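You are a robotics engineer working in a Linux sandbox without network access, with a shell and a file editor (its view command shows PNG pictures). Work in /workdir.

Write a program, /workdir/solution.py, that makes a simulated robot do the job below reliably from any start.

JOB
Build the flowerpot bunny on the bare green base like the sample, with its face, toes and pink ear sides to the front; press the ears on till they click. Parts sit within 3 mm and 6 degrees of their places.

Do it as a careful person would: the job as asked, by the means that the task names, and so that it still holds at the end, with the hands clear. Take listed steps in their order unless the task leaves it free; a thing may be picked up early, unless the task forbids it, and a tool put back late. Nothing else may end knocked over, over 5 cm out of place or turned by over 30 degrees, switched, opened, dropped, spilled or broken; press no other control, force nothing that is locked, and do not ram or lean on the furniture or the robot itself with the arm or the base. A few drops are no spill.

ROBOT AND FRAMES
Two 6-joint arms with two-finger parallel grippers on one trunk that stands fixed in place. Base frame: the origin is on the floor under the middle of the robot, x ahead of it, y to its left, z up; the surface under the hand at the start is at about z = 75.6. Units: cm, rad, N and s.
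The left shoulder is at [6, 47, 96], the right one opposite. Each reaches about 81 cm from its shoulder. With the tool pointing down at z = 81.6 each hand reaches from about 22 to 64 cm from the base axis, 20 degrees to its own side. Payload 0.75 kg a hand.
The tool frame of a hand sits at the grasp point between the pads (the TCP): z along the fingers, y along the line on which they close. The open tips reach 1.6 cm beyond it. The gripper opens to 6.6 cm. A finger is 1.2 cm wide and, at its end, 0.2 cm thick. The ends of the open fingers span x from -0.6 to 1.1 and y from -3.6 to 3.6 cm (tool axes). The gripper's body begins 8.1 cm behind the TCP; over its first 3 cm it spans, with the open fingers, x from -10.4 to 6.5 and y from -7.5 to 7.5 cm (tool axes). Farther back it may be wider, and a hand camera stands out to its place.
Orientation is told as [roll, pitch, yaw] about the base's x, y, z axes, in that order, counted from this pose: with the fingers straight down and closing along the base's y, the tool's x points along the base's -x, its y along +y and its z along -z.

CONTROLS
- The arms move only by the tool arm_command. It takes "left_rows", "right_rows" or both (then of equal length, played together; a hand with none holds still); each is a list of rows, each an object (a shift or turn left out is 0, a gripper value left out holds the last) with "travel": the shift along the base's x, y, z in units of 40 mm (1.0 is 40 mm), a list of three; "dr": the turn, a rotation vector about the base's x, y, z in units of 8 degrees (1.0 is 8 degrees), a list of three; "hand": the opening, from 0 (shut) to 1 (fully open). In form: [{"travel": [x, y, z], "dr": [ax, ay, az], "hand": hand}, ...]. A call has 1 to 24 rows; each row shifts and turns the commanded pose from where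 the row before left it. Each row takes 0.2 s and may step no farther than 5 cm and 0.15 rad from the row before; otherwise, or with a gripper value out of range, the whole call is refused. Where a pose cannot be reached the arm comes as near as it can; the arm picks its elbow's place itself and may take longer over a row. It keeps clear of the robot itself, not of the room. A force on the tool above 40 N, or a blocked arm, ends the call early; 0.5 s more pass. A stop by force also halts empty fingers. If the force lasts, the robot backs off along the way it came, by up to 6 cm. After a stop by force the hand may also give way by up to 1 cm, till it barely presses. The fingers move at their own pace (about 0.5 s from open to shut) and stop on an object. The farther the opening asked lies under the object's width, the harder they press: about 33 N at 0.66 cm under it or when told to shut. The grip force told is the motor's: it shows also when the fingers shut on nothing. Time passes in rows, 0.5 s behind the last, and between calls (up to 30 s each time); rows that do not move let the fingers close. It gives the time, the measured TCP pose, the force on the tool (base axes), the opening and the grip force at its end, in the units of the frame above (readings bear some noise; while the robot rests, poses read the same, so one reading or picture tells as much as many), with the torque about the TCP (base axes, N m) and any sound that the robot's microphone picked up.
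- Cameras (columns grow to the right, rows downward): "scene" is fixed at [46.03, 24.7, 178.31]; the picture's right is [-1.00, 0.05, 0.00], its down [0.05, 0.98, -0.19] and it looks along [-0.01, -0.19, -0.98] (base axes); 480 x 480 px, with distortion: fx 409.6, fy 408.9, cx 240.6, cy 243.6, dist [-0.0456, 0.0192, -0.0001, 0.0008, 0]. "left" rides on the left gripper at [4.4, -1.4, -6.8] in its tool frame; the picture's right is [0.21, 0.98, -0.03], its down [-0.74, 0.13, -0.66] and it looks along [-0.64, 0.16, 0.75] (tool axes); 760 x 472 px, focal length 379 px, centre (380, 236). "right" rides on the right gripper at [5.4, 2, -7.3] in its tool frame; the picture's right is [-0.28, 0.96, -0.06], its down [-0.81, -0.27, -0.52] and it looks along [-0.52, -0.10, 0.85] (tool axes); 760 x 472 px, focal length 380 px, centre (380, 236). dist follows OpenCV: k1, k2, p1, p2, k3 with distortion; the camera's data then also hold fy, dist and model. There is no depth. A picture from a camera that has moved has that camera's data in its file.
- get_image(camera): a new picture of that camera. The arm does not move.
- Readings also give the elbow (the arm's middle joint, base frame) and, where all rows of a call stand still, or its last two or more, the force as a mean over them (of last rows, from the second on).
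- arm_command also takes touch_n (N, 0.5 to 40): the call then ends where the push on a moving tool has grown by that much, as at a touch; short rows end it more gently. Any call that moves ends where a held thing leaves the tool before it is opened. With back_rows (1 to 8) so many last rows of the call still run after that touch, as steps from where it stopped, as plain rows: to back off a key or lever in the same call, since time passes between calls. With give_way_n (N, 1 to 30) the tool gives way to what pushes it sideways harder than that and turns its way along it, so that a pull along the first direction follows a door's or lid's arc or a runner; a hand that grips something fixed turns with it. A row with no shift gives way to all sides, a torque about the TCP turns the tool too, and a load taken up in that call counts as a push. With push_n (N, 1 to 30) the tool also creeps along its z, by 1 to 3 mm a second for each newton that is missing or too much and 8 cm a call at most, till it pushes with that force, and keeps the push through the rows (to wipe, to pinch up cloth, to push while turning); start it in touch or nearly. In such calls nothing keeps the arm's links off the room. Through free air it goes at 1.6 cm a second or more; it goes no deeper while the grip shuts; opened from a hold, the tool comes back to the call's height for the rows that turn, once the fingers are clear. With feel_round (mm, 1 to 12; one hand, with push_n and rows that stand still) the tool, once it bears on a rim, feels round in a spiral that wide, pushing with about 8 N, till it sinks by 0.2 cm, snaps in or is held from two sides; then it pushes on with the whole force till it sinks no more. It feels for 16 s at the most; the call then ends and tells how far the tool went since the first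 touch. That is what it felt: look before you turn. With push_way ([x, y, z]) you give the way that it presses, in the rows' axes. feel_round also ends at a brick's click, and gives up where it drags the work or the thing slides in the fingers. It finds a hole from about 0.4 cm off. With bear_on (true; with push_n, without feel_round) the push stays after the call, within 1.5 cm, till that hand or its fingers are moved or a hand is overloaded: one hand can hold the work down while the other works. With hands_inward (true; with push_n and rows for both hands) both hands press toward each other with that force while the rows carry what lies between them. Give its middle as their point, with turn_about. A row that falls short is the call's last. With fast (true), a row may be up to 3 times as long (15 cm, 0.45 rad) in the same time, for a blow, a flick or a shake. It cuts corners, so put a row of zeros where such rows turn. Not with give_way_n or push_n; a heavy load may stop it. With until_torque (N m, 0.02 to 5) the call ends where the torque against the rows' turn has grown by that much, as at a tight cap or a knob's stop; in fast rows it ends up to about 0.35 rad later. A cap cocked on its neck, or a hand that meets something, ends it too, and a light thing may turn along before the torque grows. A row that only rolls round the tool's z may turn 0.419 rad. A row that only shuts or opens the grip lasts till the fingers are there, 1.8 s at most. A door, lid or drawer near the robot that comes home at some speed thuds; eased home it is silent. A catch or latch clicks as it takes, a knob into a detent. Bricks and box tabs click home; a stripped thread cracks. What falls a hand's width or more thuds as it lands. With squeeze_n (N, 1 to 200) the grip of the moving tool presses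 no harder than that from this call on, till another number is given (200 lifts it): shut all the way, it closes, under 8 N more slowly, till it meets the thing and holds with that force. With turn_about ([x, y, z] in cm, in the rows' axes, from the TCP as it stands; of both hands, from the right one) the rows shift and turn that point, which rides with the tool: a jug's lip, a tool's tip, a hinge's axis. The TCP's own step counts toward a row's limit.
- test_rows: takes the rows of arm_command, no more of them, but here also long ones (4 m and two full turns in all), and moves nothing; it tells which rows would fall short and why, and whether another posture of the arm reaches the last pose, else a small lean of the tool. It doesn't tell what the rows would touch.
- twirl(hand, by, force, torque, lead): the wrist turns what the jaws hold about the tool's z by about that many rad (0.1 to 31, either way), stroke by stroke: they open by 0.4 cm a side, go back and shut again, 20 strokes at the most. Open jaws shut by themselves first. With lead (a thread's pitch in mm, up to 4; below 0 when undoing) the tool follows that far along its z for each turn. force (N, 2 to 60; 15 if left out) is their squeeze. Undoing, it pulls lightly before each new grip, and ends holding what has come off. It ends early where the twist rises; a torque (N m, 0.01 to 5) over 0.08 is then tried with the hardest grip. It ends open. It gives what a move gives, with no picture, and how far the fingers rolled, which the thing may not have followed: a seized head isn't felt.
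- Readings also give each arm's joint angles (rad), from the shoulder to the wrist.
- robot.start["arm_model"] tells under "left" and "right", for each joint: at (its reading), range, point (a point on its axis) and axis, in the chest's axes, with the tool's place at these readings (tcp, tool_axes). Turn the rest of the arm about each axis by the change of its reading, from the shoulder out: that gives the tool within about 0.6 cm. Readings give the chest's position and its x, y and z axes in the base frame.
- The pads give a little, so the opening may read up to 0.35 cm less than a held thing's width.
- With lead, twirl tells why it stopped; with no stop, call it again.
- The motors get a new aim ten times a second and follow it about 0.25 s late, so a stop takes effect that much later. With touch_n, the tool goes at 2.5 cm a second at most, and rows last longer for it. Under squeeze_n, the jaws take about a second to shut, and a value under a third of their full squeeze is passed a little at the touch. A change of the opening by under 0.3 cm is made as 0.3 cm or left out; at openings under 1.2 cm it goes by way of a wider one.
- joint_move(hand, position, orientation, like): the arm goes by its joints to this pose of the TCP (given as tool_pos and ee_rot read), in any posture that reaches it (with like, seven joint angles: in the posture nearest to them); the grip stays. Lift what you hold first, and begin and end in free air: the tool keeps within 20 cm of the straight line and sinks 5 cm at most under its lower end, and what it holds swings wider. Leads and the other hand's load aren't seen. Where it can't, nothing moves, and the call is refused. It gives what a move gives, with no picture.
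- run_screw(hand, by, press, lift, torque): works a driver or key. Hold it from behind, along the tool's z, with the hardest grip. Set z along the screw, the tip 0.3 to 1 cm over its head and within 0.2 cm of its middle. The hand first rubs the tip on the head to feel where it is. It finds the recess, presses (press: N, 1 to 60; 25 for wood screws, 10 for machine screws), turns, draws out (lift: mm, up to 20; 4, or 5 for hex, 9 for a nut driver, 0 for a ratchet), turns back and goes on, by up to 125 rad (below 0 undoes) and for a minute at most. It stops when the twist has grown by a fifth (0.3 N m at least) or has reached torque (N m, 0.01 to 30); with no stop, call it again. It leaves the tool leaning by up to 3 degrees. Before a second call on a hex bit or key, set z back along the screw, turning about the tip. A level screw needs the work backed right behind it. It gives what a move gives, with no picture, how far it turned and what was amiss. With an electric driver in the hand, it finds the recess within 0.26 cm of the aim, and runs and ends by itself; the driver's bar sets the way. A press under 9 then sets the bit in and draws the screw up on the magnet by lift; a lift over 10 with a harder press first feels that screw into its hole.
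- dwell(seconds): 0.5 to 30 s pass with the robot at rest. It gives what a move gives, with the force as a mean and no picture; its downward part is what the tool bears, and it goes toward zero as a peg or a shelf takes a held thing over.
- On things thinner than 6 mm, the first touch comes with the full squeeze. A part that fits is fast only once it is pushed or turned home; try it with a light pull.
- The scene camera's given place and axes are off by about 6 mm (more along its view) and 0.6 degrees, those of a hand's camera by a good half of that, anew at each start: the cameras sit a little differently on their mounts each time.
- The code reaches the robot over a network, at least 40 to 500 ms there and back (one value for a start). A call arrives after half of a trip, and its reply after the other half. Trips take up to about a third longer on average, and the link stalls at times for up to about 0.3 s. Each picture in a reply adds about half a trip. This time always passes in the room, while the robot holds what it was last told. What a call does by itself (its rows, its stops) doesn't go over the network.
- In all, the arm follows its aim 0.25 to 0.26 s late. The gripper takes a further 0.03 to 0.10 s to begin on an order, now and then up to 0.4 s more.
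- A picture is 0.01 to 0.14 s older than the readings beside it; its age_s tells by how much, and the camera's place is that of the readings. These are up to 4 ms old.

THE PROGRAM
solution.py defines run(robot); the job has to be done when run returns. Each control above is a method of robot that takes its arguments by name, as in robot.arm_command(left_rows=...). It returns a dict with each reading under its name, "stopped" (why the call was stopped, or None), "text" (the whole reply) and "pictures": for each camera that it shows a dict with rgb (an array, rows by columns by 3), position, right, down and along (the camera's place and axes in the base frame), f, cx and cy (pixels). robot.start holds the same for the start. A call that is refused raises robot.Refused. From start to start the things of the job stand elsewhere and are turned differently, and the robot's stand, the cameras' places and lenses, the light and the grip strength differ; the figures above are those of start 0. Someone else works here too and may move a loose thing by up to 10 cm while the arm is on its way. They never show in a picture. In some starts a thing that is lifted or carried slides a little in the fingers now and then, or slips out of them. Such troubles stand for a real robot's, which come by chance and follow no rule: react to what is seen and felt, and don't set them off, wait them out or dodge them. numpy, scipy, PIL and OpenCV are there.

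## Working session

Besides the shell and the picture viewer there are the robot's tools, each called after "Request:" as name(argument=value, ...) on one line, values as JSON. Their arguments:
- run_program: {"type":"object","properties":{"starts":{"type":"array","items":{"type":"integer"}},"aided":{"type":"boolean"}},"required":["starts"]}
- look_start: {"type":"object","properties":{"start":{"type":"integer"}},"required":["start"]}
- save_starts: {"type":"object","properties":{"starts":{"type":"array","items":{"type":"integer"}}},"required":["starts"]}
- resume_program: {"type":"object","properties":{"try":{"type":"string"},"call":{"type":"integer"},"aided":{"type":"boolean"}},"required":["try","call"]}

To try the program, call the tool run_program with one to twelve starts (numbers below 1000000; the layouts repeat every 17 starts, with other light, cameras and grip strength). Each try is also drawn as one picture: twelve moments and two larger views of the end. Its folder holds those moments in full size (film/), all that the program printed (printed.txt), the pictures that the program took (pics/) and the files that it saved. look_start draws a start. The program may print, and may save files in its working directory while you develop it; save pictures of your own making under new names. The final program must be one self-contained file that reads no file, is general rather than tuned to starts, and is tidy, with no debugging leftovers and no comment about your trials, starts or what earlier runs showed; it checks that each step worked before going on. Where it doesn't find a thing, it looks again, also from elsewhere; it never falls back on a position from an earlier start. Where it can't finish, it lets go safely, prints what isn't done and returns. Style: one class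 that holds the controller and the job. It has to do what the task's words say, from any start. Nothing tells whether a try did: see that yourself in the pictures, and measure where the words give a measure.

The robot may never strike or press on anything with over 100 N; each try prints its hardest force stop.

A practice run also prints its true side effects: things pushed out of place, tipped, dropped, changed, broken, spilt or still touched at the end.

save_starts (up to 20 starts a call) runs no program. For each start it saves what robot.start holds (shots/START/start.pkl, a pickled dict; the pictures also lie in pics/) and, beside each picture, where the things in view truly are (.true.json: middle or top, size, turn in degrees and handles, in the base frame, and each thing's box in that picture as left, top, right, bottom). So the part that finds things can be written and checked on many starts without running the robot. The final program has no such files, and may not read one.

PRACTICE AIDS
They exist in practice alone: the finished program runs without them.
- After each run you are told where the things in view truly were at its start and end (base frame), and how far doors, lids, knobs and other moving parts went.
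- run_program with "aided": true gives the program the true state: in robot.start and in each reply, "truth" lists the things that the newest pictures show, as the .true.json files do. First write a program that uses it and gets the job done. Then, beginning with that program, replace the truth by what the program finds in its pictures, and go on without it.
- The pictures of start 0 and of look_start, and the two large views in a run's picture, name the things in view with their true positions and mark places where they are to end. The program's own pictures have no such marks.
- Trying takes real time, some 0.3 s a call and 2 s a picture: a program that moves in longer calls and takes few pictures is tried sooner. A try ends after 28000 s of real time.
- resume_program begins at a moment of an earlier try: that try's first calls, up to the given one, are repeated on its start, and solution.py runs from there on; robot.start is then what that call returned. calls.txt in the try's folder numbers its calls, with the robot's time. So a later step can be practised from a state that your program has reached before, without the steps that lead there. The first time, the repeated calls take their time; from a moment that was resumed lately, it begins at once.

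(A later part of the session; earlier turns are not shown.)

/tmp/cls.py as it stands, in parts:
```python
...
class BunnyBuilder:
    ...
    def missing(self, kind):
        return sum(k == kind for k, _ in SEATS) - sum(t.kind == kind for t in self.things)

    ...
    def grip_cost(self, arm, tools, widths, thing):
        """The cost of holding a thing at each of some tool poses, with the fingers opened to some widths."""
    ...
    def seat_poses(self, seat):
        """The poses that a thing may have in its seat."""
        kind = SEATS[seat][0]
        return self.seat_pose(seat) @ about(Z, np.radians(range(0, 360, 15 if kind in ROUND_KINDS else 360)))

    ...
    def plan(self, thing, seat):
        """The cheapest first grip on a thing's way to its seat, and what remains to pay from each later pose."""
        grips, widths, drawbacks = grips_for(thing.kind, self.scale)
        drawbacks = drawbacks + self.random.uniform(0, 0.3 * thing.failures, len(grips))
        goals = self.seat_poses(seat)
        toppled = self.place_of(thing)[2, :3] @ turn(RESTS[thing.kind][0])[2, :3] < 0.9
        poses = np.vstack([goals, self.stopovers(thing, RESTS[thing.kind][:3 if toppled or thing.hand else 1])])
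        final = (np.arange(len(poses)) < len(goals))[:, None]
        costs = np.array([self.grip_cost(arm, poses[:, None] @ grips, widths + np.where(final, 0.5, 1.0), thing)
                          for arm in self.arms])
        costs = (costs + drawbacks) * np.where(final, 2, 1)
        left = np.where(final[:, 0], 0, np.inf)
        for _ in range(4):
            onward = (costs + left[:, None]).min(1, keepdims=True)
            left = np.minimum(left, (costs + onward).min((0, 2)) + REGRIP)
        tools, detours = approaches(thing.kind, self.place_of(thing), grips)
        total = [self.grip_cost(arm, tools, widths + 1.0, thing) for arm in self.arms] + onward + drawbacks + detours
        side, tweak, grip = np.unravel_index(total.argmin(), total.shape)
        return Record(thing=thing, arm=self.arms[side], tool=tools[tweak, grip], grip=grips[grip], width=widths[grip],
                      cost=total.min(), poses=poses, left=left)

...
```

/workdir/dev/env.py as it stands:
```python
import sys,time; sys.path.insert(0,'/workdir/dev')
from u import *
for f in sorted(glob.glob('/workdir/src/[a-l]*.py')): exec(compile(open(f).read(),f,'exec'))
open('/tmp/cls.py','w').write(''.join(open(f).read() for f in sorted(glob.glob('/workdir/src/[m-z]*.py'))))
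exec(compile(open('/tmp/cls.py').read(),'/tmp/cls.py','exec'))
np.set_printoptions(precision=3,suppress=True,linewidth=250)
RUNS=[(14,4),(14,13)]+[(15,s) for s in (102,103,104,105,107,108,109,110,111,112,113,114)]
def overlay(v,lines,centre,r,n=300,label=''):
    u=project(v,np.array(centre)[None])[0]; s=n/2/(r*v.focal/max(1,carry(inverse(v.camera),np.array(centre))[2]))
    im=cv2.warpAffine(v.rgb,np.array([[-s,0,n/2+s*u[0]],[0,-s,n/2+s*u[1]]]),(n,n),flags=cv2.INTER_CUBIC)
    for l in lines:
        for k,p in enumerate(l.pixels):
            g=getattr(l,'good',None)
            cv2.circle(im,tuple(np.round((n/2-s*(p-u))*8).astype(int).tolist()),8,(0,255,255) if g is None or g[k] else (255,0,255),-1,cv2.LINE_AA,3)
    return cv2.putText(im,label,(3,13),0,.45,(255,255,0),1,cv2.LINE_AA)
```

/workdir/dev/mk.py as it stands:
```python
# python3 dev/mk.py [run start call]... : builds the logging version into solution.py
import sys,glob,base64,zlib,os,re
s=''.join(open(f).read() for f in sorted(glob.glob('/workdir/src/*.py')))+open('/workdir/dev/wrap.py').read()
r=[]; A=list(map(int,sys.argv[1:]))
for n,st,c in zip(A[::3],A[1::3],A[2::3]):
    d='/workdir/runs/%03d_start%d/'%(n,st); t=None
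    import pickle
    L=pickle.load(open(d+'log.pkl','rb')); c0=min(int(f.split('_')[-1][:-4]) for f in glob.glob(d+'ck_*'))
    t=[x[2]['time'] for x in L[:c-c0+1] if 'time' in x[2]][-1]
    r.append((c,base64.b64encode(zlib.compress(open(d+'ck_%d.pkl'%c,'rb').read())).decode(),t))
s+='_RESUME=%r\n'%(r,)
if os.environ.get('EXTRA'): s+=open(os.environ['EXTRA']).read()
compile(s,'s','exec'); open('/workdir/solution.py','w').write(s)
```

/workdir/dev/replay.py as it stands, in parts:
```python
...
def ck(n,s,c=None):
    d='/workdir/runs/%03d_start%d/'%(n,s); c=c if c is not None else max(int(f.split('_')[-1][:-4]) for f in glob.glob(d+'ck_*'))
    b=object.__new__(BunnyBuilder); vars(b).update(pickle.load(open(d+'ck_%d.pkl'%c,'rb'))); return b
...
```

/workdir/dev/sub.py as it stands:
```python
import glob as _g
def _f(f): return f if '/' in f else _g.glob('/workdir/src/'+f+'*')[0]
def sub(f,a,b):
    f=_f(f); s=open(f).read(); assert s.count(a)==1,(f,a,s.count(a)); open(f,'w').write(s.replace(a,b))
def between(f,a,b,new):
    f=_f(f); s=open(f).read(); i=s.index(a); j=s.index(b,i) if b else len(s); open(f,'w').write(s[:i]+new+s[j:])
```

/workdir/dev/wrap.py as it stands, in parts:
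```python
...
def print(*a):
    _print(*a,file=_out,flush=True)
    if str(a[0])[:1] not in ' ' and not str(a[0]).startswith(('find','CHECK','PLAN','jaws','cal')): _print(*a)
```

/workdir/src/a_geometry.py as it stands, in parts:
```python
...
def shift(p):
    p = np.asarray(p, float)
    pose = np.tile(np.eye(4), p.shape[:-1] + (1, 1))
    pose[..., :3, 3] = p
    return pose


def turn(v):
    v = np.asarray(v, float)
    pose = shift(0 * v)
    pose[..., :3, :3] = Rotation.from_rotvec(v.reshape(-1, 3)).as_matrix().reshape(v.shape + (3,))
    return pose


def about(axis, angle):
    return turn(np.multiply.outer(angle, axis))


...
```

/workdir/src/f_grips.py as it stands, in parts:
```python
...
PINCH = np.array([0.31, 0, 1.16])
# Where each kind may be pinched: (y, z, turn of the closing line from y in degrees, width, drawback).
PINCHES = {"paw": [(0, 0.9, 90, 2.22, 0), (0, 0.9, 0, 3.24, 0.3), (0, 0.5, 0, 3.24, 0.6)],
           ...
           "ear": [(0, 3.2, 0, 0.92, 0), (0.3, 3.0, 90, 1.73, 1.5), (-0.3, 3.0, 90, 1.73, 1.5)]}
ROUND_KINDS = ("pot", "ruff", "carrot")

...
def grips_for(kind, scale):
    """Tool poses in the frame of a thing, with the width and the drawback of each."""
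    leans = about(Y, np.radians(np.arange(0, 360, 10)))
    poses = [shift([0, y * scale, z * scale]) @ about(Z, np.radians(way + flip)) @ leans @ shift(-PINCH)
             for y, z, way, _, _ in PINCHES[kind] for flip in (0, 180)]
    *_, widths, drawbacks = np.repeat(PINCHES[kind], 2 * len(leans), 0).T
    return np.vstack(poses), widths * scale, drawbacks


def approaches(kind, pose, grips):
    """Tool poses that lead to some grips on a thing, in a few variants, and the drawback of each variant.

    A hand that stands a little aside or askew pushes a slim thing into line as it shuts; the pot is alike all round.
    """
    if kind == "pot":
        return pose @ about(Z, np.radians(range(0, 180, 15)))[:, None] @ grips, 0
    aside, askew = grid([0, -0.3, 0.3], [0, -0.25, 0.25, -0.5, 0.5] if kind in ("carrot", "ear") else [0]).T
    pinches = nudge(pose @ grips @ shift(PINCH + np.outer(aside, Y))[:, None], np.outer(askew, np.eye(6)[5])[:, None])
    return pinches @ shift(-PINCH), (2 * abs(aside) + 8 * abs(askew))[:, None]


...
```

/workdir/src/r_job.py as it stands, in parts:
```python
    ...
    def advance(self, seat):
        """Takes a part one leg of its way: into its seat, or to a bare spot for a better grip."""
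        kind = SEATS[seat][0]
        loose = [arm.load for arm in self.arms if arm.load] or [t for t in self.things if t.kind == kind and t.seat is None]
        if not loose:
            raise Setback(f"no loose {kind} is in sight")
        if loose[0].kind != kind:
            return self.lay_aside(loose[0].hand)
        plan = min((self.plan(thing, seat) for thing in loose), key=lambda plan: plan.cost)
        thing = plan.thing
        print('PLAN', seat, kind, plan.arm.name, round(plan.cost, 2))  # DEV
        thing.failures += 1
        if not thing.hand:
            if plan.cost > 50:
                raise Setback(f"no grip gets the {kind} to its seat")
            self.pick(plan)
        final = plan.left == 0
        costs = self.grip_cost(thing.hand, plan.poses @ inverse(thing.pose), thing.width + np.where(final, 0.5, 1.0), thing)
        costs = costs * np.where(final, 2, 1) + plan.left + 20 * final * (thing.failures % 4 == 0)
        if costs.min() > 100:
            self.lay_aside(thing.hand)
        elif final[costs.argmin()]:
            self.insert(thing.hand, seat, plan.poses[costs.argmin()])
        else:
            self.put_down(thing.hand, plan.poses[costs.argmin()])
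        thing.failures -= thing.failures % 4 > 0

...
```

```bash
cd /workdir; cat > /tmp/e.py <<'E'
exec(open('/workdir/dev/sub.py').read())
sub('p_','''        costs = np.array([self.grip_cost(arm, poses[:, None] @ grips, widths + np.where(final, 0.5, 1.0), thing)
                          for arm in self.arms])
''','''        costs = np.hstack([[self.grip_cost(arm, poses[some, None] @ grips, widths + np.where(final[some], 0.5, 1.0), thing)
                            for arm in self.arms] for some in np.array_split(range(len(poses)), 1 + len(poses) // 50)])
''')
E
python3 /tmp/e.py; cat > /tmp/c.py <<'E'
exec(open('/workdir/dev/env.py').read()); exec(open('/workdir/dev/replay.py').read())
import re
for s in (119,122,125,126,127,129):
    T=open('/workdir/runs/022_start%d/out.txt'%s).read(); c=int(re.search(r'CHECKPOINT (\d+) .*\nPLAN 3',T)[1])
    b=ck(22,s,c); t=[t for t in b.things if t.kind=='pot'][0]
    G,W,D=grips_for('pot',b.scale); C=np.array([b.grip_cost(a,b.seat_poses(3)[:,None]@G,W+.5,t) for a in b.arms])
    P=np.array([b.grip_cost(a,approaches('pot',t.pose,G)[0],W+1,t) for a in b.arms]); p=b.plan(t,3)
    print(s,b.missing('ear'),C[...,:72].min((1,2)),C[...,72:].min((1,2)),P[...,:72].min((1,2)),P[...,72:].min((1,2)),p.cost,p.width,np.degrees(np.arccos(-p.tool[2,2])).round())
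E
OMP_NUM_THREADS=1 python3 /tmp/c.py
```

```text
119 1 [2.34  0.974] [0.09  0.087] [0.01  0.076] [0.009 0.018] 2.243785839221219 5.5015202676336115 30.0
122 0 [1.541 0.776] [0.197 0.062] [0.    1.244] [0.    0.892] 3.153806105433075 5.787677826584253 1.0
125 0 [0.831 0.083] [0.577 0.001] [0.001 0.097] [0.001 0.088] 0.2979820295803138 5.831019296794466 30.0
126 0 [  inf 0.651] [  inf 0.039] [0.053 0.046] [0.051 0.045] 1.3503546522636547 5.6942184130046725 20.0
127 0 [1.744 0.971] [0.044 0.151] [0.    2.914] [0.   1.65] 3.1239914755956115 4.908989165142347 20.0
129 1 [200.665   0.086] [175.516   0.   ] [0.002 1.437] [0.002 1.051] 1.9101649349393617 5.7552407953948475 1.0
```

```bash
cd /workdir; python3 dev/mk.py 22 119 291 22 119 276
```

```text
(no output)
```

Request:
resume_program(try="022_start119", call=291, aided=true)

```text
start 119: the program ran to its end; ended at 1706 s after 566 calls; force stops 0; side effects: none; picture: runs/023_start119/film.png
truly, at the start (base frame, cm): green plaster base middle [48.6, 1.1, 80.1], turned -101.0 degrees; wooden bunny paw middle [42.0, 29.0, 76.3], turned 95.0 degrees; wooden bunny paw middle [31.8, -24.7, 76.3], turned -180.0 degrees; flowered clay pot middle [36.8, -0.1, 78.0], turned -89.0 degrees; blue pleated ruff middle [54.7, 17.4, 76.0], turned 77.0 degrees; wooden bunny head middle [43.1, 19.7, 77.8], turned -172.0 degrees; wooden carrot ornament middle [47.2, -11.0, 76.2], turned 110.0 degrees; wooden bunny ear middle [39.2, -6.8, 79.8], turned -100.0 degrees; wooden bunny ear middle [37.0, -10.1, 79.8], turned 121.0 degrees; drying peg holder middle [38.1, -10.7, 76.6], turned -92.0 degrees; sample flowerpot bunny middle [44.6, -31.5, 84.9], turned -89.0 degrees; wooden gift tag middle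 [60.6, -7.3, 75.7], turned -2.0 degrees; rubber stamp middle [54.5, -27.9, 76.9], turned -90.0 degrees
truly, at the end (base frame, cm): green plaster base middle [49.4, 1.3, 80.1], turned -100.0 degrees; wooden bunny paw middle [45.8, 0.4, 77.8], turned -100.0 degrees; wooden bunny paw middle [46.3, 3.3, 77.8], turned -100.0 degrees; flowered clay pot middle [50.5, 1.0, 79.5], turned 2.0 degrees; blue pleated ruff middle [50.5, 1.1, 82.4], turned 24.0 degrees; wooden bunny head middle [50.5, 1.1, 85.1], turned -97.0 degrees; wooden carrot ornament middle [47.9, -2.7, 79.1], turned -150.0 degrees; wooden bunny ear middle [34.8, -14.5, 76.0], turned -6.0 degrees; wooden bunny ear middle [50.4, 0.1, 89.4], turned -97.0 degrees; sample flowerpot bunny middle [44.6, -31.5, 84.9], turned -89.0 degrees; rubber stamp middle [54.5, -27.9, 76.9], turned -90.0 degrees; soap pump plunger middle [78.7, -32.5, 93.6], slid to -0.0 (shut 0.0, open 1.2); wooden plaque middle [65.8, -34.6, 75.9], turned -79.0 degrees; soap pump middle [79.6, -32.8, 84.5], turned -112.0 degrees; ink pad middle [61.9, -17.4, 76.4], turned -120.0 degrees; measuring cup middle [73.0, -30.1, 77.8], turned -97.0 degrees
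truly, parts that move: soap pump plunger slides from 0 (shut) to 12 (open) mm: -0 at the start, -0 to -0 on the way, -0 at the end; ink pad lid turns from 0 (shut) to 180 (open) degrees: 180 at the start, 180 to 180 on the way, 180 at the end; top drawer unit drawer slides from 0 (shut) to 455 (open) mm: 0 at the start, 0 to 0 on the way, 0 at the end
Setback: the pot has slipped out of the fingers
Setback: the pot is not where it was
FOUND pot 0.54 [34.4  3.4 78. ] [ 0.78  0.59 -0.21]
Setback: no grip gets the ear to its seat
Setback: no grip gets the ear to its seat
Setback: no grip gets the ear to its seat
Setback: no grip gets the ear to its seat
Not done: the ear is not in its seat
wall 1174 cpu 198
```

```bash
cd /workdir; grep -v -E "creep|travel|viewpoint|front|^find|review" runs/023_start119/out.txt | cut -c1-150 | head -64
```

```text
CHECKPOINT 291 t 609.7
PLAN 3 pot right 2.33
  293 confirm base support [0.63] all 0.61 moved [ 0.02  0.01 -0.02] [-0.   0.1 -0.1]
Setback: the pot has slipped out of the fingers
CHECKPOINT 295 t 615.3
  sits carrot 0.63 [-0.03  0.01 -0.08  0.    0.  ] twist -74.6
  sits paw 0.48 [ 0.03  0.02 -0.   -0.01  0.01] twist -0.3
  sits paw 0.53 [ 0.05 -0.04  0.01 -0.01  0.01] twist 0.1
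CHECKPOINT 420 t 965.2
PLAN 3 pot right 6.77
  422 confirm pot support [0.55] all 0.55 moved [ 0.08 -0.03 -0.03] [-0.   0.5  0.2]
  427 confirm pot support [0.53] all 0.53 moved [ 0.04 -0.01 -0.  ] [ 0.2 -0.  -0.1]
  at [-0.01  0.08  0.2 ]
  width 5.33 5.5015202676336115
  433 held pot support [0.56] all 0.56 moved [ 0.04 -0.01  0.13] [-1.7  0.   0.2]
  435 held pot support [0.54] all 0.54 moved [-0.01  0.    0.01] [-0.1  0.1 -0.1]
  at [ 0.03  0.12 -0.05]
  441 confirm pot support [0.16] all 0.16 moved [-0.34  0.66  0.02] [-0.2  0.2 12.5]
Setback: the pot is not where it was
CHECKPOINT 441 t 1002.1
  sits carrot 0.61 [-0.01  0.04 -0.1   0.    0.  ] twist -74.6
  sits paw 0.48 [ 0.04  0.03 -0.03 -0.01  0.02] twist -0.9
  sits paw 0.49 [ 0.07 -0.02 -0.01 -0.01  0.01] twist -0.7
FOUND pot 0.54 [34.4  3.4 78. ] [ 0.78  0.59 -0.21]
CHECKPOINT 514 t 1145.8
PLAN 3 pot left 5.73
  516 confirm pot support [0.36] all 0.36 moved [-0.04  0.03  0.04] [-0.4  1.3  0.4]
  519 confirm pot support [0.36] all 0.36 moved [-0.   -0.01 -0.04] [ 0.1 -0.2  0.1]
  at [-0.05  0.04 -0.13]
  width 5.08 4.833763278627358
  525 held pot support [0.35] all 0.35 moved [0.02 0.   0.03] [ 0.7 -0.3  0.5]
  527 confirm base support [0.58] all 0.61 moved [ 0.15 -0.1  -0.05] [-0.   0.   0.2]
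  529 held pot support [0.32] all 0.32 moved [ 0.18 -0.01  0.1 ] [ 0.5 -0.4 -0.9]
  533 held pot support [0.33, 0.4] all 0.36 moved [-0.02  0.02  0.03] [ 0.8 -0.5  0.9]
  533 sight pot support [0.34, 0.39] all 0.46 moved [-0.01  0.01 -0.  ] [ 1.2 -0.   0.8]
  offset [0.06 0.1  9.06] [0.2  0.04 9.19] [-0.4 -0.2 -2.2]
  536 held pot support [0.32, 0.47] all 0.37 moved [ 0.01 -0.02  0.  ] [-0.  -0.  -0.5]
  536 sight pot support [0.31, 0.43] all 0.44 moved [ 0.01 -0.01  0.  ] [ 0.2 -0.  -0. ]
  offset [0.01 0.04 3.66] [-0.07  0.07  3.6 ] [-0.   0.5  0.3]
  down [ 0.03  0.07 -0.69] [-7.5, 6.5, 1.9]
  home [ 0.16 -0.01  0.09] [2.4, -0.8, 5.0]
  545 seated pot support [0.26, 0.32] all 0.46 moved [ 0.1   0.03 -0.  ] [0.1 0.4 0.2]
  sits pot 0.32 [ 0.09 -0.05  0.03  0.    0.01] twist 105.0
CHECKPOINT 545 t 1196.8
PLAN 4 ruff left 0.45
  548 confirm ruff support [0.63] all 0.63 moved [ 0.02  0.01 -0.05] [-0.1  0.7  0.1]
  551 confirm ruff support [0.65] all 0.65 moved [ 0.02 -0.02 -0.03] [-0.1 -0.  -0.1]
  at [-0.06  0.13 -0.03]
  width 4.72 4.704198489715697
  556 held ruff support [0.54] all 0.54 moved [ 0.02  0.01 -0.  ] [ 0.3  0.1 -0. ]
  558 confirm base support [0.55] all 0.49 moved [-0.06  0.17  0.1 ] [0.7 0.4 0.4]
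  560 held ruff support [0.61] all 0.61 moved [ 0.    0.01 -0.01] [-0.  -0.1 -0.1]
  563 held ruff support [0.58, 0.45] all 0.57 moved [-0.01  0.01 -0.  ] [-0.  -0.1 -0. ]
  563 sight ruff support [0.58, 0.44] all 0.54 moved [ 0.    0.   -0.01] [0.  0.1 0. ]
  offset [-0.   -0.08  4.44] [ 0.01 -0.06  4.48] [ 0.6 -0.1  0. ]
  567 held ruff support [0.61, 0.42] all 0.58 moved [-0.01  0.    0.01] [ 0.  -0.1 -0. ]
  567 sight ruff support [0.62, 0.41] all 0.54 moved [ 0.01 -0.   -0.01] [-0.1  0.1 -0. ]
  offset [ 0.1  -0.09  3.46] [ 0.11 -0.08  3.43] [-0.   0.1  0. ]
  down [ 0.01  0.03 -0.84] [7.6, -9.1, -1.7]
  home [ 0.31  0.03 -0.08] [-4.7, 6.9, 6.1]
  577 seated ruff support [0.54, 0.51] all 0.52 moved [ 0.26  0.05 -0.04] [ 0.1 -0.   0.1]
  sits ruff 0.54 [ 0.07  0.01  0.08 -0.    0.  ] twist 47.0
CHECKPOINT 577 t 1248.0
PLAN 5 head left 0.3
```

View /workdir/runs/023_start119/film.png

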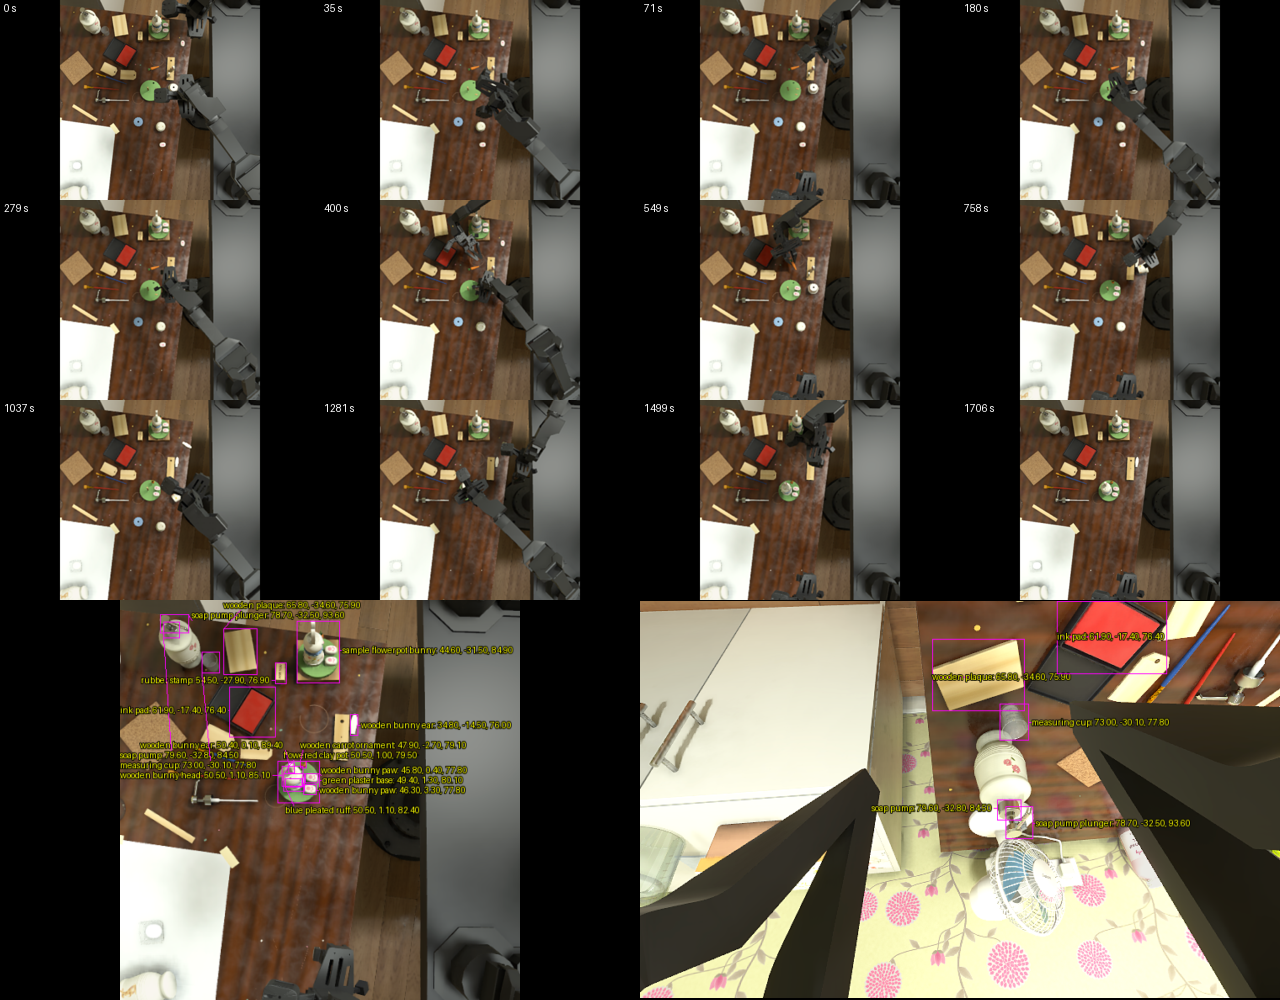

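```bash
cd /workdir; cat > /tmp/e.py <<'E'
exec(open('/workdir/dev/sub.py').read())
between('f_','# Where each kind may be pinched','ROUND_KINDS','''# Where each kind may be pinched: (y, z, turn from y to the closing line in degrees, width, drawback).
PINCHES = {"paw": [(0, 0.9, 90 * Z, 2.22, 0), (0, 0.9, 0 * Z, 3.24, 0.3), (0, 0.5, 0 * Z, 3.24, 0.6),
                   (0, 0.5, 90 * Z, 2.22, 0.6)],
           "carrot": [(0.1, 3.5, 90 * Z, 1.5, 0), (0.2, 0.8, 90 * Z, 0.72, 1.5)],
           "pot": [(0, 0.9, 90 * Z, 5.52, 0), (0, 2.4, 90 * Z, 4.85, 1)],
           "ruff": [(0, 0.8, way * Z, 4.72, 0) for way in range(0, 180, 15)],
           "head": [(0, 1.9, way * Z, 4.95, 0) for way in range(0, 180, 15)],
           "ear": [(0, 3.2, 0 * Z, 0.92, 0), *[(y, 3.0, 90 * Z, 1.73, 1.5) for y in (0.3, -0.3)],
                   *[(y, 2.78, 90 * X, 5.56, 3) for y in (0.25, -0.25)]]}
''')
between('f_','    poses = [shift([0, y * scale','def approaches','''    poses = [shift([0, y * scale, z * scale]) @ turn(np.radians(way)) @ about(Z, flip) @ leans @ shift(-PINCH)
             for y, z, way, _, _ in PINCHES[kind] for flip in (0, np.pi)]
    widths, drawbacks = np.repeat([pinch[3:] for pinch in PINCHES[kind]], 2 * len(leans), 0).T
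    return np.vstack(poses), widths * scale, drawbacks


''')
E
python3 /tmp/e.py; awk '/PLAN 6/{f=1} f' runs/023_start119/out.txt | grep -v -E "creep|travel|viewpoint|front|^find|review|sits|sight" | cut -c1-150 | head -56; tail -3 runs/023_start119/calls.txt | cut -c1-100
```

```text
PLAN 6 ear right 9.85
  610 confirm ear support [0.62] all 0.62 moved [-0.08  0.08 -0.01] [ 0.1 -0.2  0. ]
  613 confirm ear support [0.49] all 0.49 moved [ 0.06 -0.01 -0.05] [ 0.9 -0.2  0.5]
  at [ 0.05 -0.19  0.19]
  width 1.6 1.7242083447474907
  619 held ear support [0.4] all 0.40 moved [-0.02  0.06  0.04] [-1.5  0.1 -0. ]
  622 held ear support [0.61] all 0.61 moved [ 0.17 -0.01 -0.15] [-0.9 -0.6  0.9]
  at [ 0.08  0.08 -0.03]
  629 confirm ear support [0.66] all 0.66 moved [0.01 0.14 0.03] [-0.4 -0.4 -1.2]
CHECKPOINT 629 t 1332.9
PLAN 6 ear right 0.9
  633 confirm ear support [0.57] all 0.57 moved [ 0.13 -0.05  0.03] [ 0.2 -0.1  3.7]
  636 confirm ear support [0.63] all 0.63 moved [0.   0.04 0.01] [0.2 0.1 0.2]
  at [-0.13  0.05  0.18]
  width 0.83 0.9169200446056021
  642 held ear support [0.62] all 0.62 moved [0.03 0.04 0.01] [-0.8 -0.1 -0.4]
  645 confirm base support [0.53] all 0.61 moved [-0.08  0.02  0.03] [-0.2  0.1 -0.7]
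  647 held ear support [0.61] all 0.61 moved [-0.   -0.    0.02] [ 0.1 -0.   0. ]
  652 held ear support [0.5, 0.56] all 0.55 moved [-0.01 -0.01  0.01] [-0.1 -0.  -0.4]
  offset [0.14 0.06 2.52] [0.09 0.03 2.54] [-0.  -0.6 -0.5]
  656 held ear support [0.43, 0.62] all 0.54 moved [ 0.02 -0.01  0.  ] [0.1 0.2 0.1]
  offset [ 0.07 -0.03  1.37] [ 0.05 -0.    1.37] [-0.1  0.  -0.4]
  down [ 0.11  0.11 -0.54] [7.6, 4.2, 0.1]
  660 held ear support [0.37, 0.63] all 0.50 moved [ 0.02 -0.   -0.01] [-0.   0.  -0.1]
  offset [0.11 0.11 0.21] [-0.01 -0.01  0.11] [ 1.  -0.7 -2.2]
  PRESS 1 [ 0.13   0.048 -0.044  0.    -0.001  0.005] [-12.0, -10.7, 2.0]
  663 held ear support [0.39, 0.63] all 0.50 moved [ 0.01  0.   -0.03] [0.2 0.  0.4]
  offset [0.12 0.04 0.07] [ 0.02 -0.01  0.14] [-0.6 -0.1 -1. ]
  PRESS 3 [ 0.043 -0.048 -0.067 -0.002  0.008 -0.003] [-10.7, -10.5, 8.8]
  666 held ear support [0.35, 0.63] all 0.48 moved [ 0.   -0.01  0.  ] [ 0.   0.1 -0.2]
  offset [ 0.03 -0.07  0.08] [ 0.03 -0.02  0.13] [-0.6  0.7 -0.6]
  PRESS 4 [ 0.023 -0.05   0.016 -0.003  0.003  0.001] [8.8, 7.0, 2.7]
  669 held ear support [0.36, 0.64] all 0.49 moved [0.   0.01 0.  ] [-0.1  0.   0.2]
  offset [ 0.04 -0.08  0.15] [ 0.02 -0.03  0.12] [-0.2  0.5 -0. ]
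  PRESS 6 [-0.008 -0.004  0.007 -0.001  0.001 -0.003] [10.2, 7.7, 4.7]
  PRESS 9 [-0.097 -0.045 -0.027 -0.004 -0.002  0.003] [-1.4, -1.5, 5.7]
  PRESS 12 [-0.013 -0.008 -0.029 -0.002 -0.001  0.   ] [8.4, 8.0, 11.2]
  PRESS 15 [ 0.002 -0.057 -0.032  0.003 -0.003  0.002] [-0.7, -0.1, 11.7]
  SOUND heard snap
  PRESS 18 [ 0.018  0.026 -0.129  0.002  0.    -0.001] [-5.8, -4.4, 20.7]
  home [-0.05 -0.15 -0.01] [-2.1, -1.3, 2.7]
  680 seated ear support [0.65, 0.47] all 0.60 moved [ 0.01 -0.18  0.03] [ 0.5 -0.2  0.2]
CHECKPOINT 680 t 1405.4
PLAN 7 ear right 136.83
Setback: no grip gets the ear to its seat
CHECKPOINT 680 t 1405.4
CHECKPOINT 743 t 1514.8
PLAN 7 ear right 139.88
Setback: no grip gets the ear to its seat
CHECKPOINT 743 t 1514.8
CHECKPOINT 799 t 1607.5
PLAN 7 ear right 145.47
Setback: no grip gets the ear to its seat
CHECKPOINT 799 t 1607.5
CHECKPOINT 855 t 1699.8
PLAN 7 ear right 147.13
855 1699.9 s get_image
856 1704.8 s arm_command
857 1705.8 s arm_command
```

```bash
cd /workdir; cat > /tmp/e.py <<'E'
exec(open('/workdir/dev/sub.py').read())
sub('r_','            if plan.cost > 50:\n','            if plan.cost > (50 if thing.failures < 3 else 170):\n')
E
python3 /tmp/e.py; cat > /tmp/c.py <<'E'
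exec(open('/workdir/dev/env.py').read()); exec(open('/workdir/dev/replay.py').read())
b=ck(23,119,680); t=[t for t in b.things if t.kind=='ear' and t.seat is None][0]; p=b.plan(t,7); print(p.cost,p.width,np.degrees(np.arccos(-p.tool[2,2])))
E
OMP_NUM_THREADS=1 python3 /tmp/c.py; python3 dev/mk.py 23 119 680
```

```text
15.317832373268116 5.541386356529507 1.1272818952360084
```

Request:
resume_program(try="023_start119", call=680, aided=true)

```text
start 119: the program ran to its end; ended at 1756 s after 228 calls; force stops 0; side effects: none; picture: runs/024_start119/film.png
truly, at the start (base frame, cm): green plaster base middle [48.6, 1.1, 80.1], turned -101.0 degrees; wooden bunny paw middle [42.0, 29.0, 76.3], turned 95.0 degrees; wooden bunny paw middle [31.8, -24.7, 76.3], turned -180.0 degrees; flowered clay pot middle [36.8, -0.1, 78.0], turned -89.0 degrees; blue pleated ruff middle [54.7, 17.4, 76.0], turned 77.0 degrees; wooden bunny head middle [43.1, 19.7, 77.8], turned -172.0 degrees; wooden carrot ornament middle [47.2, -11.0, 76.2], turned 110.0 degrees; wooden bunny ear middle [39.2, -6.8, 79.8], turned -100.0 degrees; wooden bunny ear middle [37.0, -10.1, 79.8], turned 121.0 degrees; drying peg holder middle [38.1, -10.7, 76.6], turned -92.0 degrees; sample flowerpot bunny middle [44.6, -31.5, 84.9], turned -89.0 degrees; wooden gift tag middle [60.6, -7.3, 75.7], turned -2.0 degrees; rubber stamp middle [54.5, -27.9, 76.9], turned -90.0 degrees
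truly, at the end (base frame, cm): green plaster base middle [49.6, 1.1, 80.1], turned -105.0 degrees; wooden bunny paw middle [45.9, 0.5, 77.8], turned -105.0 degrees; wooden bunny paw middle [46.7, 3.4, 77.8], turned -105.0 degrees; flowered clay pot middle [50.6, 0.9, 79.5], turned 59.0 degrees; blue pleated ruff middle [50.6, 0.9, 82.4], turned 27.0 degrees; wooden bunny head middle [50.6, 0.9, 85.1], turned -104.0 degrees; wooden carrot ornament middle [47.8, -2.7, 79.1], turned -155.0 degrees; wooden bunny ear middle [50.9, 1.8, 89.4], turned -108.0 degrees; wooden bunny ear middle [50.4, -0.1, 89.4], turned -97.0 degrees; sample flowerpot bunny middle [44.5, -31.6, 84.9], turned -89.0 degrees; rubber stamp middle [54.5, -27.9, 76.9], turned -90.0 degrees; soap pump plunger middle [78.7, -32.5, 93.6], slid to -0.0 (shut 0.0, open 1.2); wooden plaque middle [65.8, -34.6, 75.9], turned -79.0 degrees; soap pump middle [79.6, -32.8, 84.5], turned -112.0 degrees; ink pad middle [61.9, -17.4, 76.4], turned -120.0 degrees; measuring cup middle [73.0, -30.1, 77.8], turned -97.0 degrees
truly, parts that move: soap pump plunger slides from 0 (shut) to 12 (open) mm: -0 at the start, -0 to -0 on the way, -0 at the end; ink pad lid turns from 0 (shut) to 180 (open) degrees: 180 at the start, 180 to 180 on the way, 180 at the end
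Setback: something is in the right hand's way
Setback: something is in the right hand's way
The bunny is built.
wall 450 cpu 37
```

```bash
cd /workdir; grep -v -E "creep|travel|viewpoint|front|^find|review|sight" runs/024_start119/out.txt | cut -c1-130 | grep -v -E "sits (paw|carrot)" | head -120; cat dev/yaws.py
```

```text
CHECKPOINT 680 t 1402.9
PLAN 7 ear right 15.32
  682 confirm ear support [0.37] all 0.37 moved [ 0.02 -0.03 -0.03] [0.3 0.7 0.1]
  685 confirm ear support [0.3] all 0.30 moved [-0.02 -0.01 -0.02] [ 0.4  0.7 -0.2]
  at [-0.02  0.01 -0.07]
  width 5.45 5.541386356529507
  690 held ear support [0.45] all 0.45 moved [-0.03  0.02  0.11] [-0.3 -0.7  0.2]
  692 held ear support [0.68] all 0.68 moved [0.03 0.02 0.09] [ 0.3 -1.  -0.1]
  at [0.08 0.02 0.  ]
  698 confirm ear support [0.63] all 0.63 moved [0.05 0.01 0.07] [ 0.2 -0.   0.3]
CHECKPOINT 698 t 1432.0
PLAN 7 ear right 7.58
  700 confirm ear support [0.67] all 0.67 moved [0.05 0.03 0.05] [ 0.6 -0.9 -0.2]
  703 confirm ear support [0.63] all 0.63 moved [-0.02  0.03 -0.02] [ 0.6 -0.8  0.1]
  at [ 0.03 -0.01 -0.03]
  width 1.6 1.7242083447474907
  708 held ear support [0.58] all 0.58 moved [-0.04  0.01  0.15] [ 0.8 -2.4  0.4]
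  710 held ear support [0.34] all 0.34 moved [0.   0.01 0.01] [1.  0.8 0.4]
  at [0.33 0.28 0.69]
  719 confirm ear support [0.51] all 0.51 moved [0.34 0.38 0.08] [0.3 0.1 7.8]
CHECKPOINT 719 t 1462.7
PLAN 7 ear right 2.31
  722 confirm ear support [0.38] all 0.38 moved [-0.14 -0.07  0.06] [-0.3 -0.1 -4.4]
  726 confirm ear support [0.29] all 0.29 moved [-0.05 -0.09 -0.01] [-0.7 -0.  -4.1]
  at [-0.   -0.05 -0.08]
  width 0.83 0.9169200446056021
  732 held ear support [0.36] all 0.36 moved [-0.08 -0.02  0.21] [-0.1 -2.1 -0.8]
  734 confirm base support [0.61] all 0.50 moved [ 0.19  0.02 -0.03] [ 0.2 -0.3 -1.7]
  736 held ear support [0.54] all 0.54 moved [-0.01  0.01  0.03] [-0.3  0.1 -0.4]
  739 held ear support [0.37, 0.57] all 0.50 moved [ 0.07  0.02 -0.09] [-0.7  2.1 -0.1]
  offset [ 0.02 -0.06  2.11] [-0.04 -0.16  2.13] [-1.7  0.5  5.5]
Setback: something is in the right hand's way
CHECKPOINT 741 t 1496.4
CHECKPOINT 772 t 1549.2
PLAN 7 ear right 1.59
  775 confirm base support [0.49] all 0.54 moved [ 0.04  0.03 -0.05] [0.3 0.1 0.4]
  777 held ear support [0.53] all 0.53 moved [ 0.07 -0.    0.04] [0.2 0.2 0. ]
  781 held ear support [0.51, 0.57] all 0.56 moved [0.11 0.01 0.05] [0.7 0.4 0.8]
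  offset [-0.02 -0.2   2.03] [-0.04 -0.25  1.89] [-0.5  0.6  0.5]
Setback: something is in the right hand's way
CHECKPOINT 783 t 1567.8
CHECKPOINT 814 t 1619.5
PLAN 7 ear right 1.24
  816 held ear support [0.49] all 0.49 moved [ 0.1  -0.01 -0.09] [-0.1  1.4 -0.5]
  at [-0.04  0.12  0.12]
  823 confirm ear support [0.5] all 0.50 moved [-0.03 -0.18  0.09] [ 0.1 -0.3 -0.4]
CHECKPOINT 823 t 1636.2
PLAN 7 ear right 2.04
  826 confirm ear support [0.44] all 0.44 moved [-0.1   0.38 -0.02] [-0.1 -0.1 -0.1]
  829 confirm ear support [0.37] all 0.37 moved [ 0.03 -0.04 -0.  ] [-0.7 -0.   0.6]
  at [0.05 0.06 0.07]
  width 0.83 0.9169200446056021
  835 held ear support [0.41] all 0.41 moved [-0.1  -0.01 -0.03] [ 0.8 -0.5 -0.8]
  837 confirm base support [0.5] all 0.59 moved [ 0.04  0.   -0.04] [ 0.  -0.1 -0. ]
  839 held ear support [0.43] all 0.43 moved [ 0.   -0.01 -0.01] [-0.2  0.1  0.6]
  842 held ear support [0.36, 0.47] all 0.45 moved [0.01 0.02 0.02] [-0.5  0.3  0.2]
  offset [0.09 0.12 2.21] [0.2  0.02 2.2 ] [-0.  -1.5 -2.3]
  845 held ear support [0.4, 0.45] all 0.46 moved [-0.    0.02 -0.01] [-0.3 -0.1  0.2]
  offset [ 0.06 -0.09  1.06] [ 0.08 -0.08  1.08] [-0.4 -0.7 -0.5]
  down [ 0.1  -0.11 -0.57] [13.0, 11.0, -0.7]
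  849 held ear support [0.35, 0.47] all 0.44 moved [-0.    0.01 -0.02] [ 0.1 -0.2 -0.2]
  offset [ 0.1  -0.11  0.17] [ 0.15 -0.12  0.16] [ 0.  -0.8 -4.4]
  PRESS 1 [-0.205 -0.078 -0.037 -0.001  0.002  0.004] [-12.3, -9.0, 0.0]
  852 held ear support [0.34, 0.46] all 0.43 moved [ 0.01  0.04 -0.  ] [-0.4  0.  -0.2]
  offset [-0.06 -0.2   0.12] [ 0.17 -0.17  0.13] [-0.3 -0.2 -8.6]
  PRESS 3 [ 0.126 -0.069  0.045  0.006 -0.006 -0.003] [-11.3, -7.1, 1.8]
  855 held ear support [0.34, 0.55] all 0.49 moved [-0.07 -0.06  0.02] [ 0.9 -0.6 -0.2]
  offset [ 0.32 -0.21  0.18] [-0.24 -0.18  0.17] [ 0.6  0.5 11.9]
  PRESS 4 [-0.106 -0.107 -0.046  0.001  0.002  0.003] [12.2, 9.8, 2.0]
  858 held ear support [0.34, 0.48] all 0.44 moved [ 0.04  0.02 -0.02] [-0.3  0.2  0.2]
  offset [-0.35 -0.28  0.12] [ 0.14 -0.15  0.12] [-0.5 -0.1 -7. ]
  PRESS 6 [ 0.076  0.064 -0.114  0.001  0.004  0.001] [-8.8, -5.4, 5.4]
  PRESS 9 [0.007 0.014 0.009 0.002 0.003 0.002] [9.8, 8.9, 8.4]
  PRESS 12 [-0.024 -0.006  0.009 -0.001 -0.003  0.001] [10.9, 11.0, 9.5]
  SOUND heard snap
  PRESS 15 [ 0.036  0.021 -0.176  0.01  -0.006  0.009] [3.2, 4.1, 20.2]
  home [ 0.14 -0.05 -0.04] [-8.5, -6.4, 1.6]
  868 seated ear support [0.52, 0.38] all 0.54 moved [-0.12 -0.06 -0.13] [0.5 0.5 2.7]
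  sits ear 0.39 [ 0.02 -0.04 -0.04  0.01  0.01] twist -2.8
CHECKPOINT 868 t 1688.2
PLAN in seat head 13.1 0.46
  870 confirm base support [0.66] all 0.44 moved [-0.07 -0.07  0.05] [-0.2 -0.1 -1. ]
  873 confirm base support [0.79] all 0.57 moved [ 0.04  0.01 -0.07] [ 0.1 -0.1  0.8]
  876 confirm base support [0.8] all 0.53 moved [0.   0.01 0.02] [-0.1  0.  -0.2]
  at [-0.03 -0.03  0.08]
  width 4.81 4.933428500867098
  881 seated head support [0.53, 0.62] all 0.53 moved [ 0.01 -0.   -0.04] [0.1 0.2 0.5]
  sits head 0.56 [ 0.03 -0.   -0.05  0.    0.  ] twist 13.4
  884 seated head support [0.53, 0.57] all 0.48 moved [-0.02 -0.03 -0.07] [ 0.1 -0.   0.3]
  sits head 0.57 [ 0.   -0.02 -0.05  0.   -0.  ] twist 0.3
  886 seated head support [0.53, 0.54] all 0.49 moved [-0.01 -0.02 -0.06] [ 0.1 -0.1  0.2]
  sits head 0.58 [ 0.01 -0.02 -0.04  0.   -0.  ] twist 0.5
  891 seated head support [0.5, 0.5] all 0.54 moved [-0.01 -0.03 -0.05] [ 0.1  0.2 -0.1]
  sits head 0.54 [ 0.   -0.   -0.07  0.    0.  ] twist 0.4
CHECKPOINT 891 t 1718.5
  894 confirm base support [0.52] all 0.52 moved [-0.    0.03 -0.01] [ 0.2  0.4 -0. ]
  897 confirm base support [0.49] all 0.48 moved [ 0.14 -0.01  0.1 ] [-0.  -0.4 -0.2]
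  899 seated paw support [0.63, 0.49] all 0.55 moved [-0.02 -0.06 -0.08] [-0.1  0.4 -0.1]
  sits pot 0.44 [-0.03  0.03 -0.   -0.01 -0.01] twist 105.0
  sits ruff 0.39 [0.01 0.03 0.01 0.   0.01] twist 53.6
  sits head 0.52 [ 0.09  0.02 -0.   -0.    0.  ] twist 0.3
  sits ear 0.56 [ 0.11 -0.02  0.06 -0.   -0.  ] twist 5.0
  sits ear 0.57 [ 0.06 -0.03  0.07 -0.   -0.01] twist -6.2
The bunny is built.
wall 450 cpu 37
exec(open('dev/env.py').read())
n,s,a=map(int,sys.argv[1:4]); L=load2(n,s,False); last=None
for i in range(a,len(L)):
    T=L[i][2].get('truth')
    if not T or L[i][0]!='get_image': continue
    B=[t for t in T if NAMES.get(t['name'])=='base']
    if not B: continue
    F=inverse(thing_of(B[0])) if 0 else inverse(shift([*B[0]['centre'][:2],B[0]['foot_top_z'][0]])@about(Z,np.radians(B[0]['yaw'])))
    o=' '.join('%s %s y%.0f t%s |'%(NAMES[t['name']],carry(F,t['centre']).round(1),(t['yaw']-B[0]['yaw']+180)%360-180,t.get('tilt',0)) for t in T if NAMES.get(t['name']) in('head','ear') and norm(carry(F,t['centre'])[:2])<4)
    if o!=last: print(i,B[0]['yaw'],o)
    last=o
```

```bash
cd /workdir; OMP_NUM_THREADS=1 python3 dev/yaws.py 24 119 0 | awk '{$1=$1+680; print}'; grep -E "travel right|viewpoint" runs/024_start119/out.txt | sed -n '1,9p'; OMP_NUM_THREADS=1 R=4 N=280 C=4 python3 dev/see.py "[(24,119,[739,781,845,855])]"
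```

```text
682 -103.0 head [-0.1 1.1 9.5] y-1 t0 | ear [ 1. 1.1 13.8] y6 t0 |
736 -103.0 head [-0.1 1.1 9.5] y-1 t0 | ear [-1. 1.1 19.9] y5 t2 | ear [ 1. 1.1 13.8] y6 t0 |
738 -103.0 head [-0.1 1.1 9.5] y-1 t0 | ear [-0.9 1.2 15.8] y4 t2 | ear [ 1. 1.1 13.8] y6 t0 |
749 -103.0 head [-0.1 1.1 9.5] y-1 t0 | ear [-1.2 1.3 19.3] y-2 t1 | ear [ 1. 1.1 13.8] y6 t0 |
777 -103.0 head [-0.1 1.1 9.5] y-1 t0 | ear [-1.1 1.1 19.4] y1 t0 | ear [ 1. 1.1 13.8] y6 t0 |
780 -103.0 head [-0.1 1.1 9.5] y-1 t0 | ear [-0.8 1.2 15.6] y0 t1 | ear [ 1. 1.1 13.8] y6 t0 |
781 -103.0 head [-0.1 1.1 9.5] y-1 t0 | ear [-0.9 1.1 15.7] y0 t1 | ear [ 1. 1.1 13.8] y6 t0 |
791 -103.0 head [-0.1 1.1 9.5] y-1 t0 | ear [-1. 1. 19.5] y-1 t1 | ear [ 1. 1.1 13.8] y6 t0 |
816 -103.0
823 -103.0 head [-0.1 1.1 9.5] y-1 t0 | ear [ 1. 1.1 13.8] y6 t0 |
826 -103.0
837 -103.0 head [-0.1 1.1 9.5] y-1 t0 | ear [ 1. 1.1 13.8] y6 t0 |
839 -103.0 head [-0.1 1.1 9.5] y-1 t0 | ear [-1. 1. 20.1] y-3 t1 | ear [ 1. 1.1 13.8] y6 t0 |
841 -103.0 head [-0.1 1.1 9.5] y-1 t0 | ear [-1.1 1.2 16. ] y-2 t1 | ear [ 1. 1.1 13.8] y6 t0 |
844 -103.0 head [-0.1 1.1 9.5] y-1 t0 | ear [-1.1 1.1 14.9] y0 t1 | ear [ 1. 1.1 13.8] y6 t0 |
848 -103.0 head [0. 1.1 9.5] y3 t0 | ear [-1. 1.1 14. ] y0 t2 | ear [ 0.9 1.2 13.8] y10 t0 |
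851 -103.0 head [0. 1.1 9.5] y12 t1 | ear [-0.9 1. 14. ] y5 t2 | ear [ 1.1 1.3 13.8] y19 t1 |
854 -103.0 head [0.2 1.1 9.7] y18 t1 | ear [-0.6 0.9 14.1] y13 t2 | ear [ 1.2 1.4 13.9] y25 t1 |
857 -105.0 head [0. 1. 9.5] y11 t1 | ear [-0.9 0.9 13.9] y3 t2 | ear [ 1. 1.2 13.8] y18 t1 |
867 -105.0 head [0. 1. 9.5] y15 t0 | ear [-0.9 0.8 13.8] y10 t0 | ear [ 1. 1.3 13.8] y22 t0 |
880 -105.0 head [-0.1 1.1 9.5] y15 t0 | ear [-1.1 0.9 13.8] y10 t0 | ear [ 0.9 1.4 13.8] y22 t0 |
883 -105.0 head [-0.1 1. 9.5] y1 t0 | ear [-1. 1.1 13.8] y-3 t0 | ear [ 1. 1.1 13.8] y8 t0 |
  travel right cost 1.0 4 [ 0.86  0.43  1.79 -0.01  0.9  -2.15]
  travel right cost 0.9 4 [ 0.6   0.63  1.43 -0.    1.09  0.07]
  travel right cost 0.7 4 [ 0.82  0.72  1.36 -0.52  1.26 -1.06]
  travel right cost 1.6 4 [ 0.37  0.76  1.47  1.15  1.17 -2.12]
  travel right cost 2.9 5 [ 0.84  0.45  1.94 -1.79  0.34  2.1 ]
  viewpoint -0.39 dist 19 dip 64 front 0.87
  travel right cost 1.8 5 [ 0.66  0.67  1.06  0.73  0.86 -1.08]
  viewpoint -0.11 dist 20 dip 57 front 0.83
  travel right cost 0.3 2 [ 0.67  0.63  1.16  0.77  0.76 -1.09]
```

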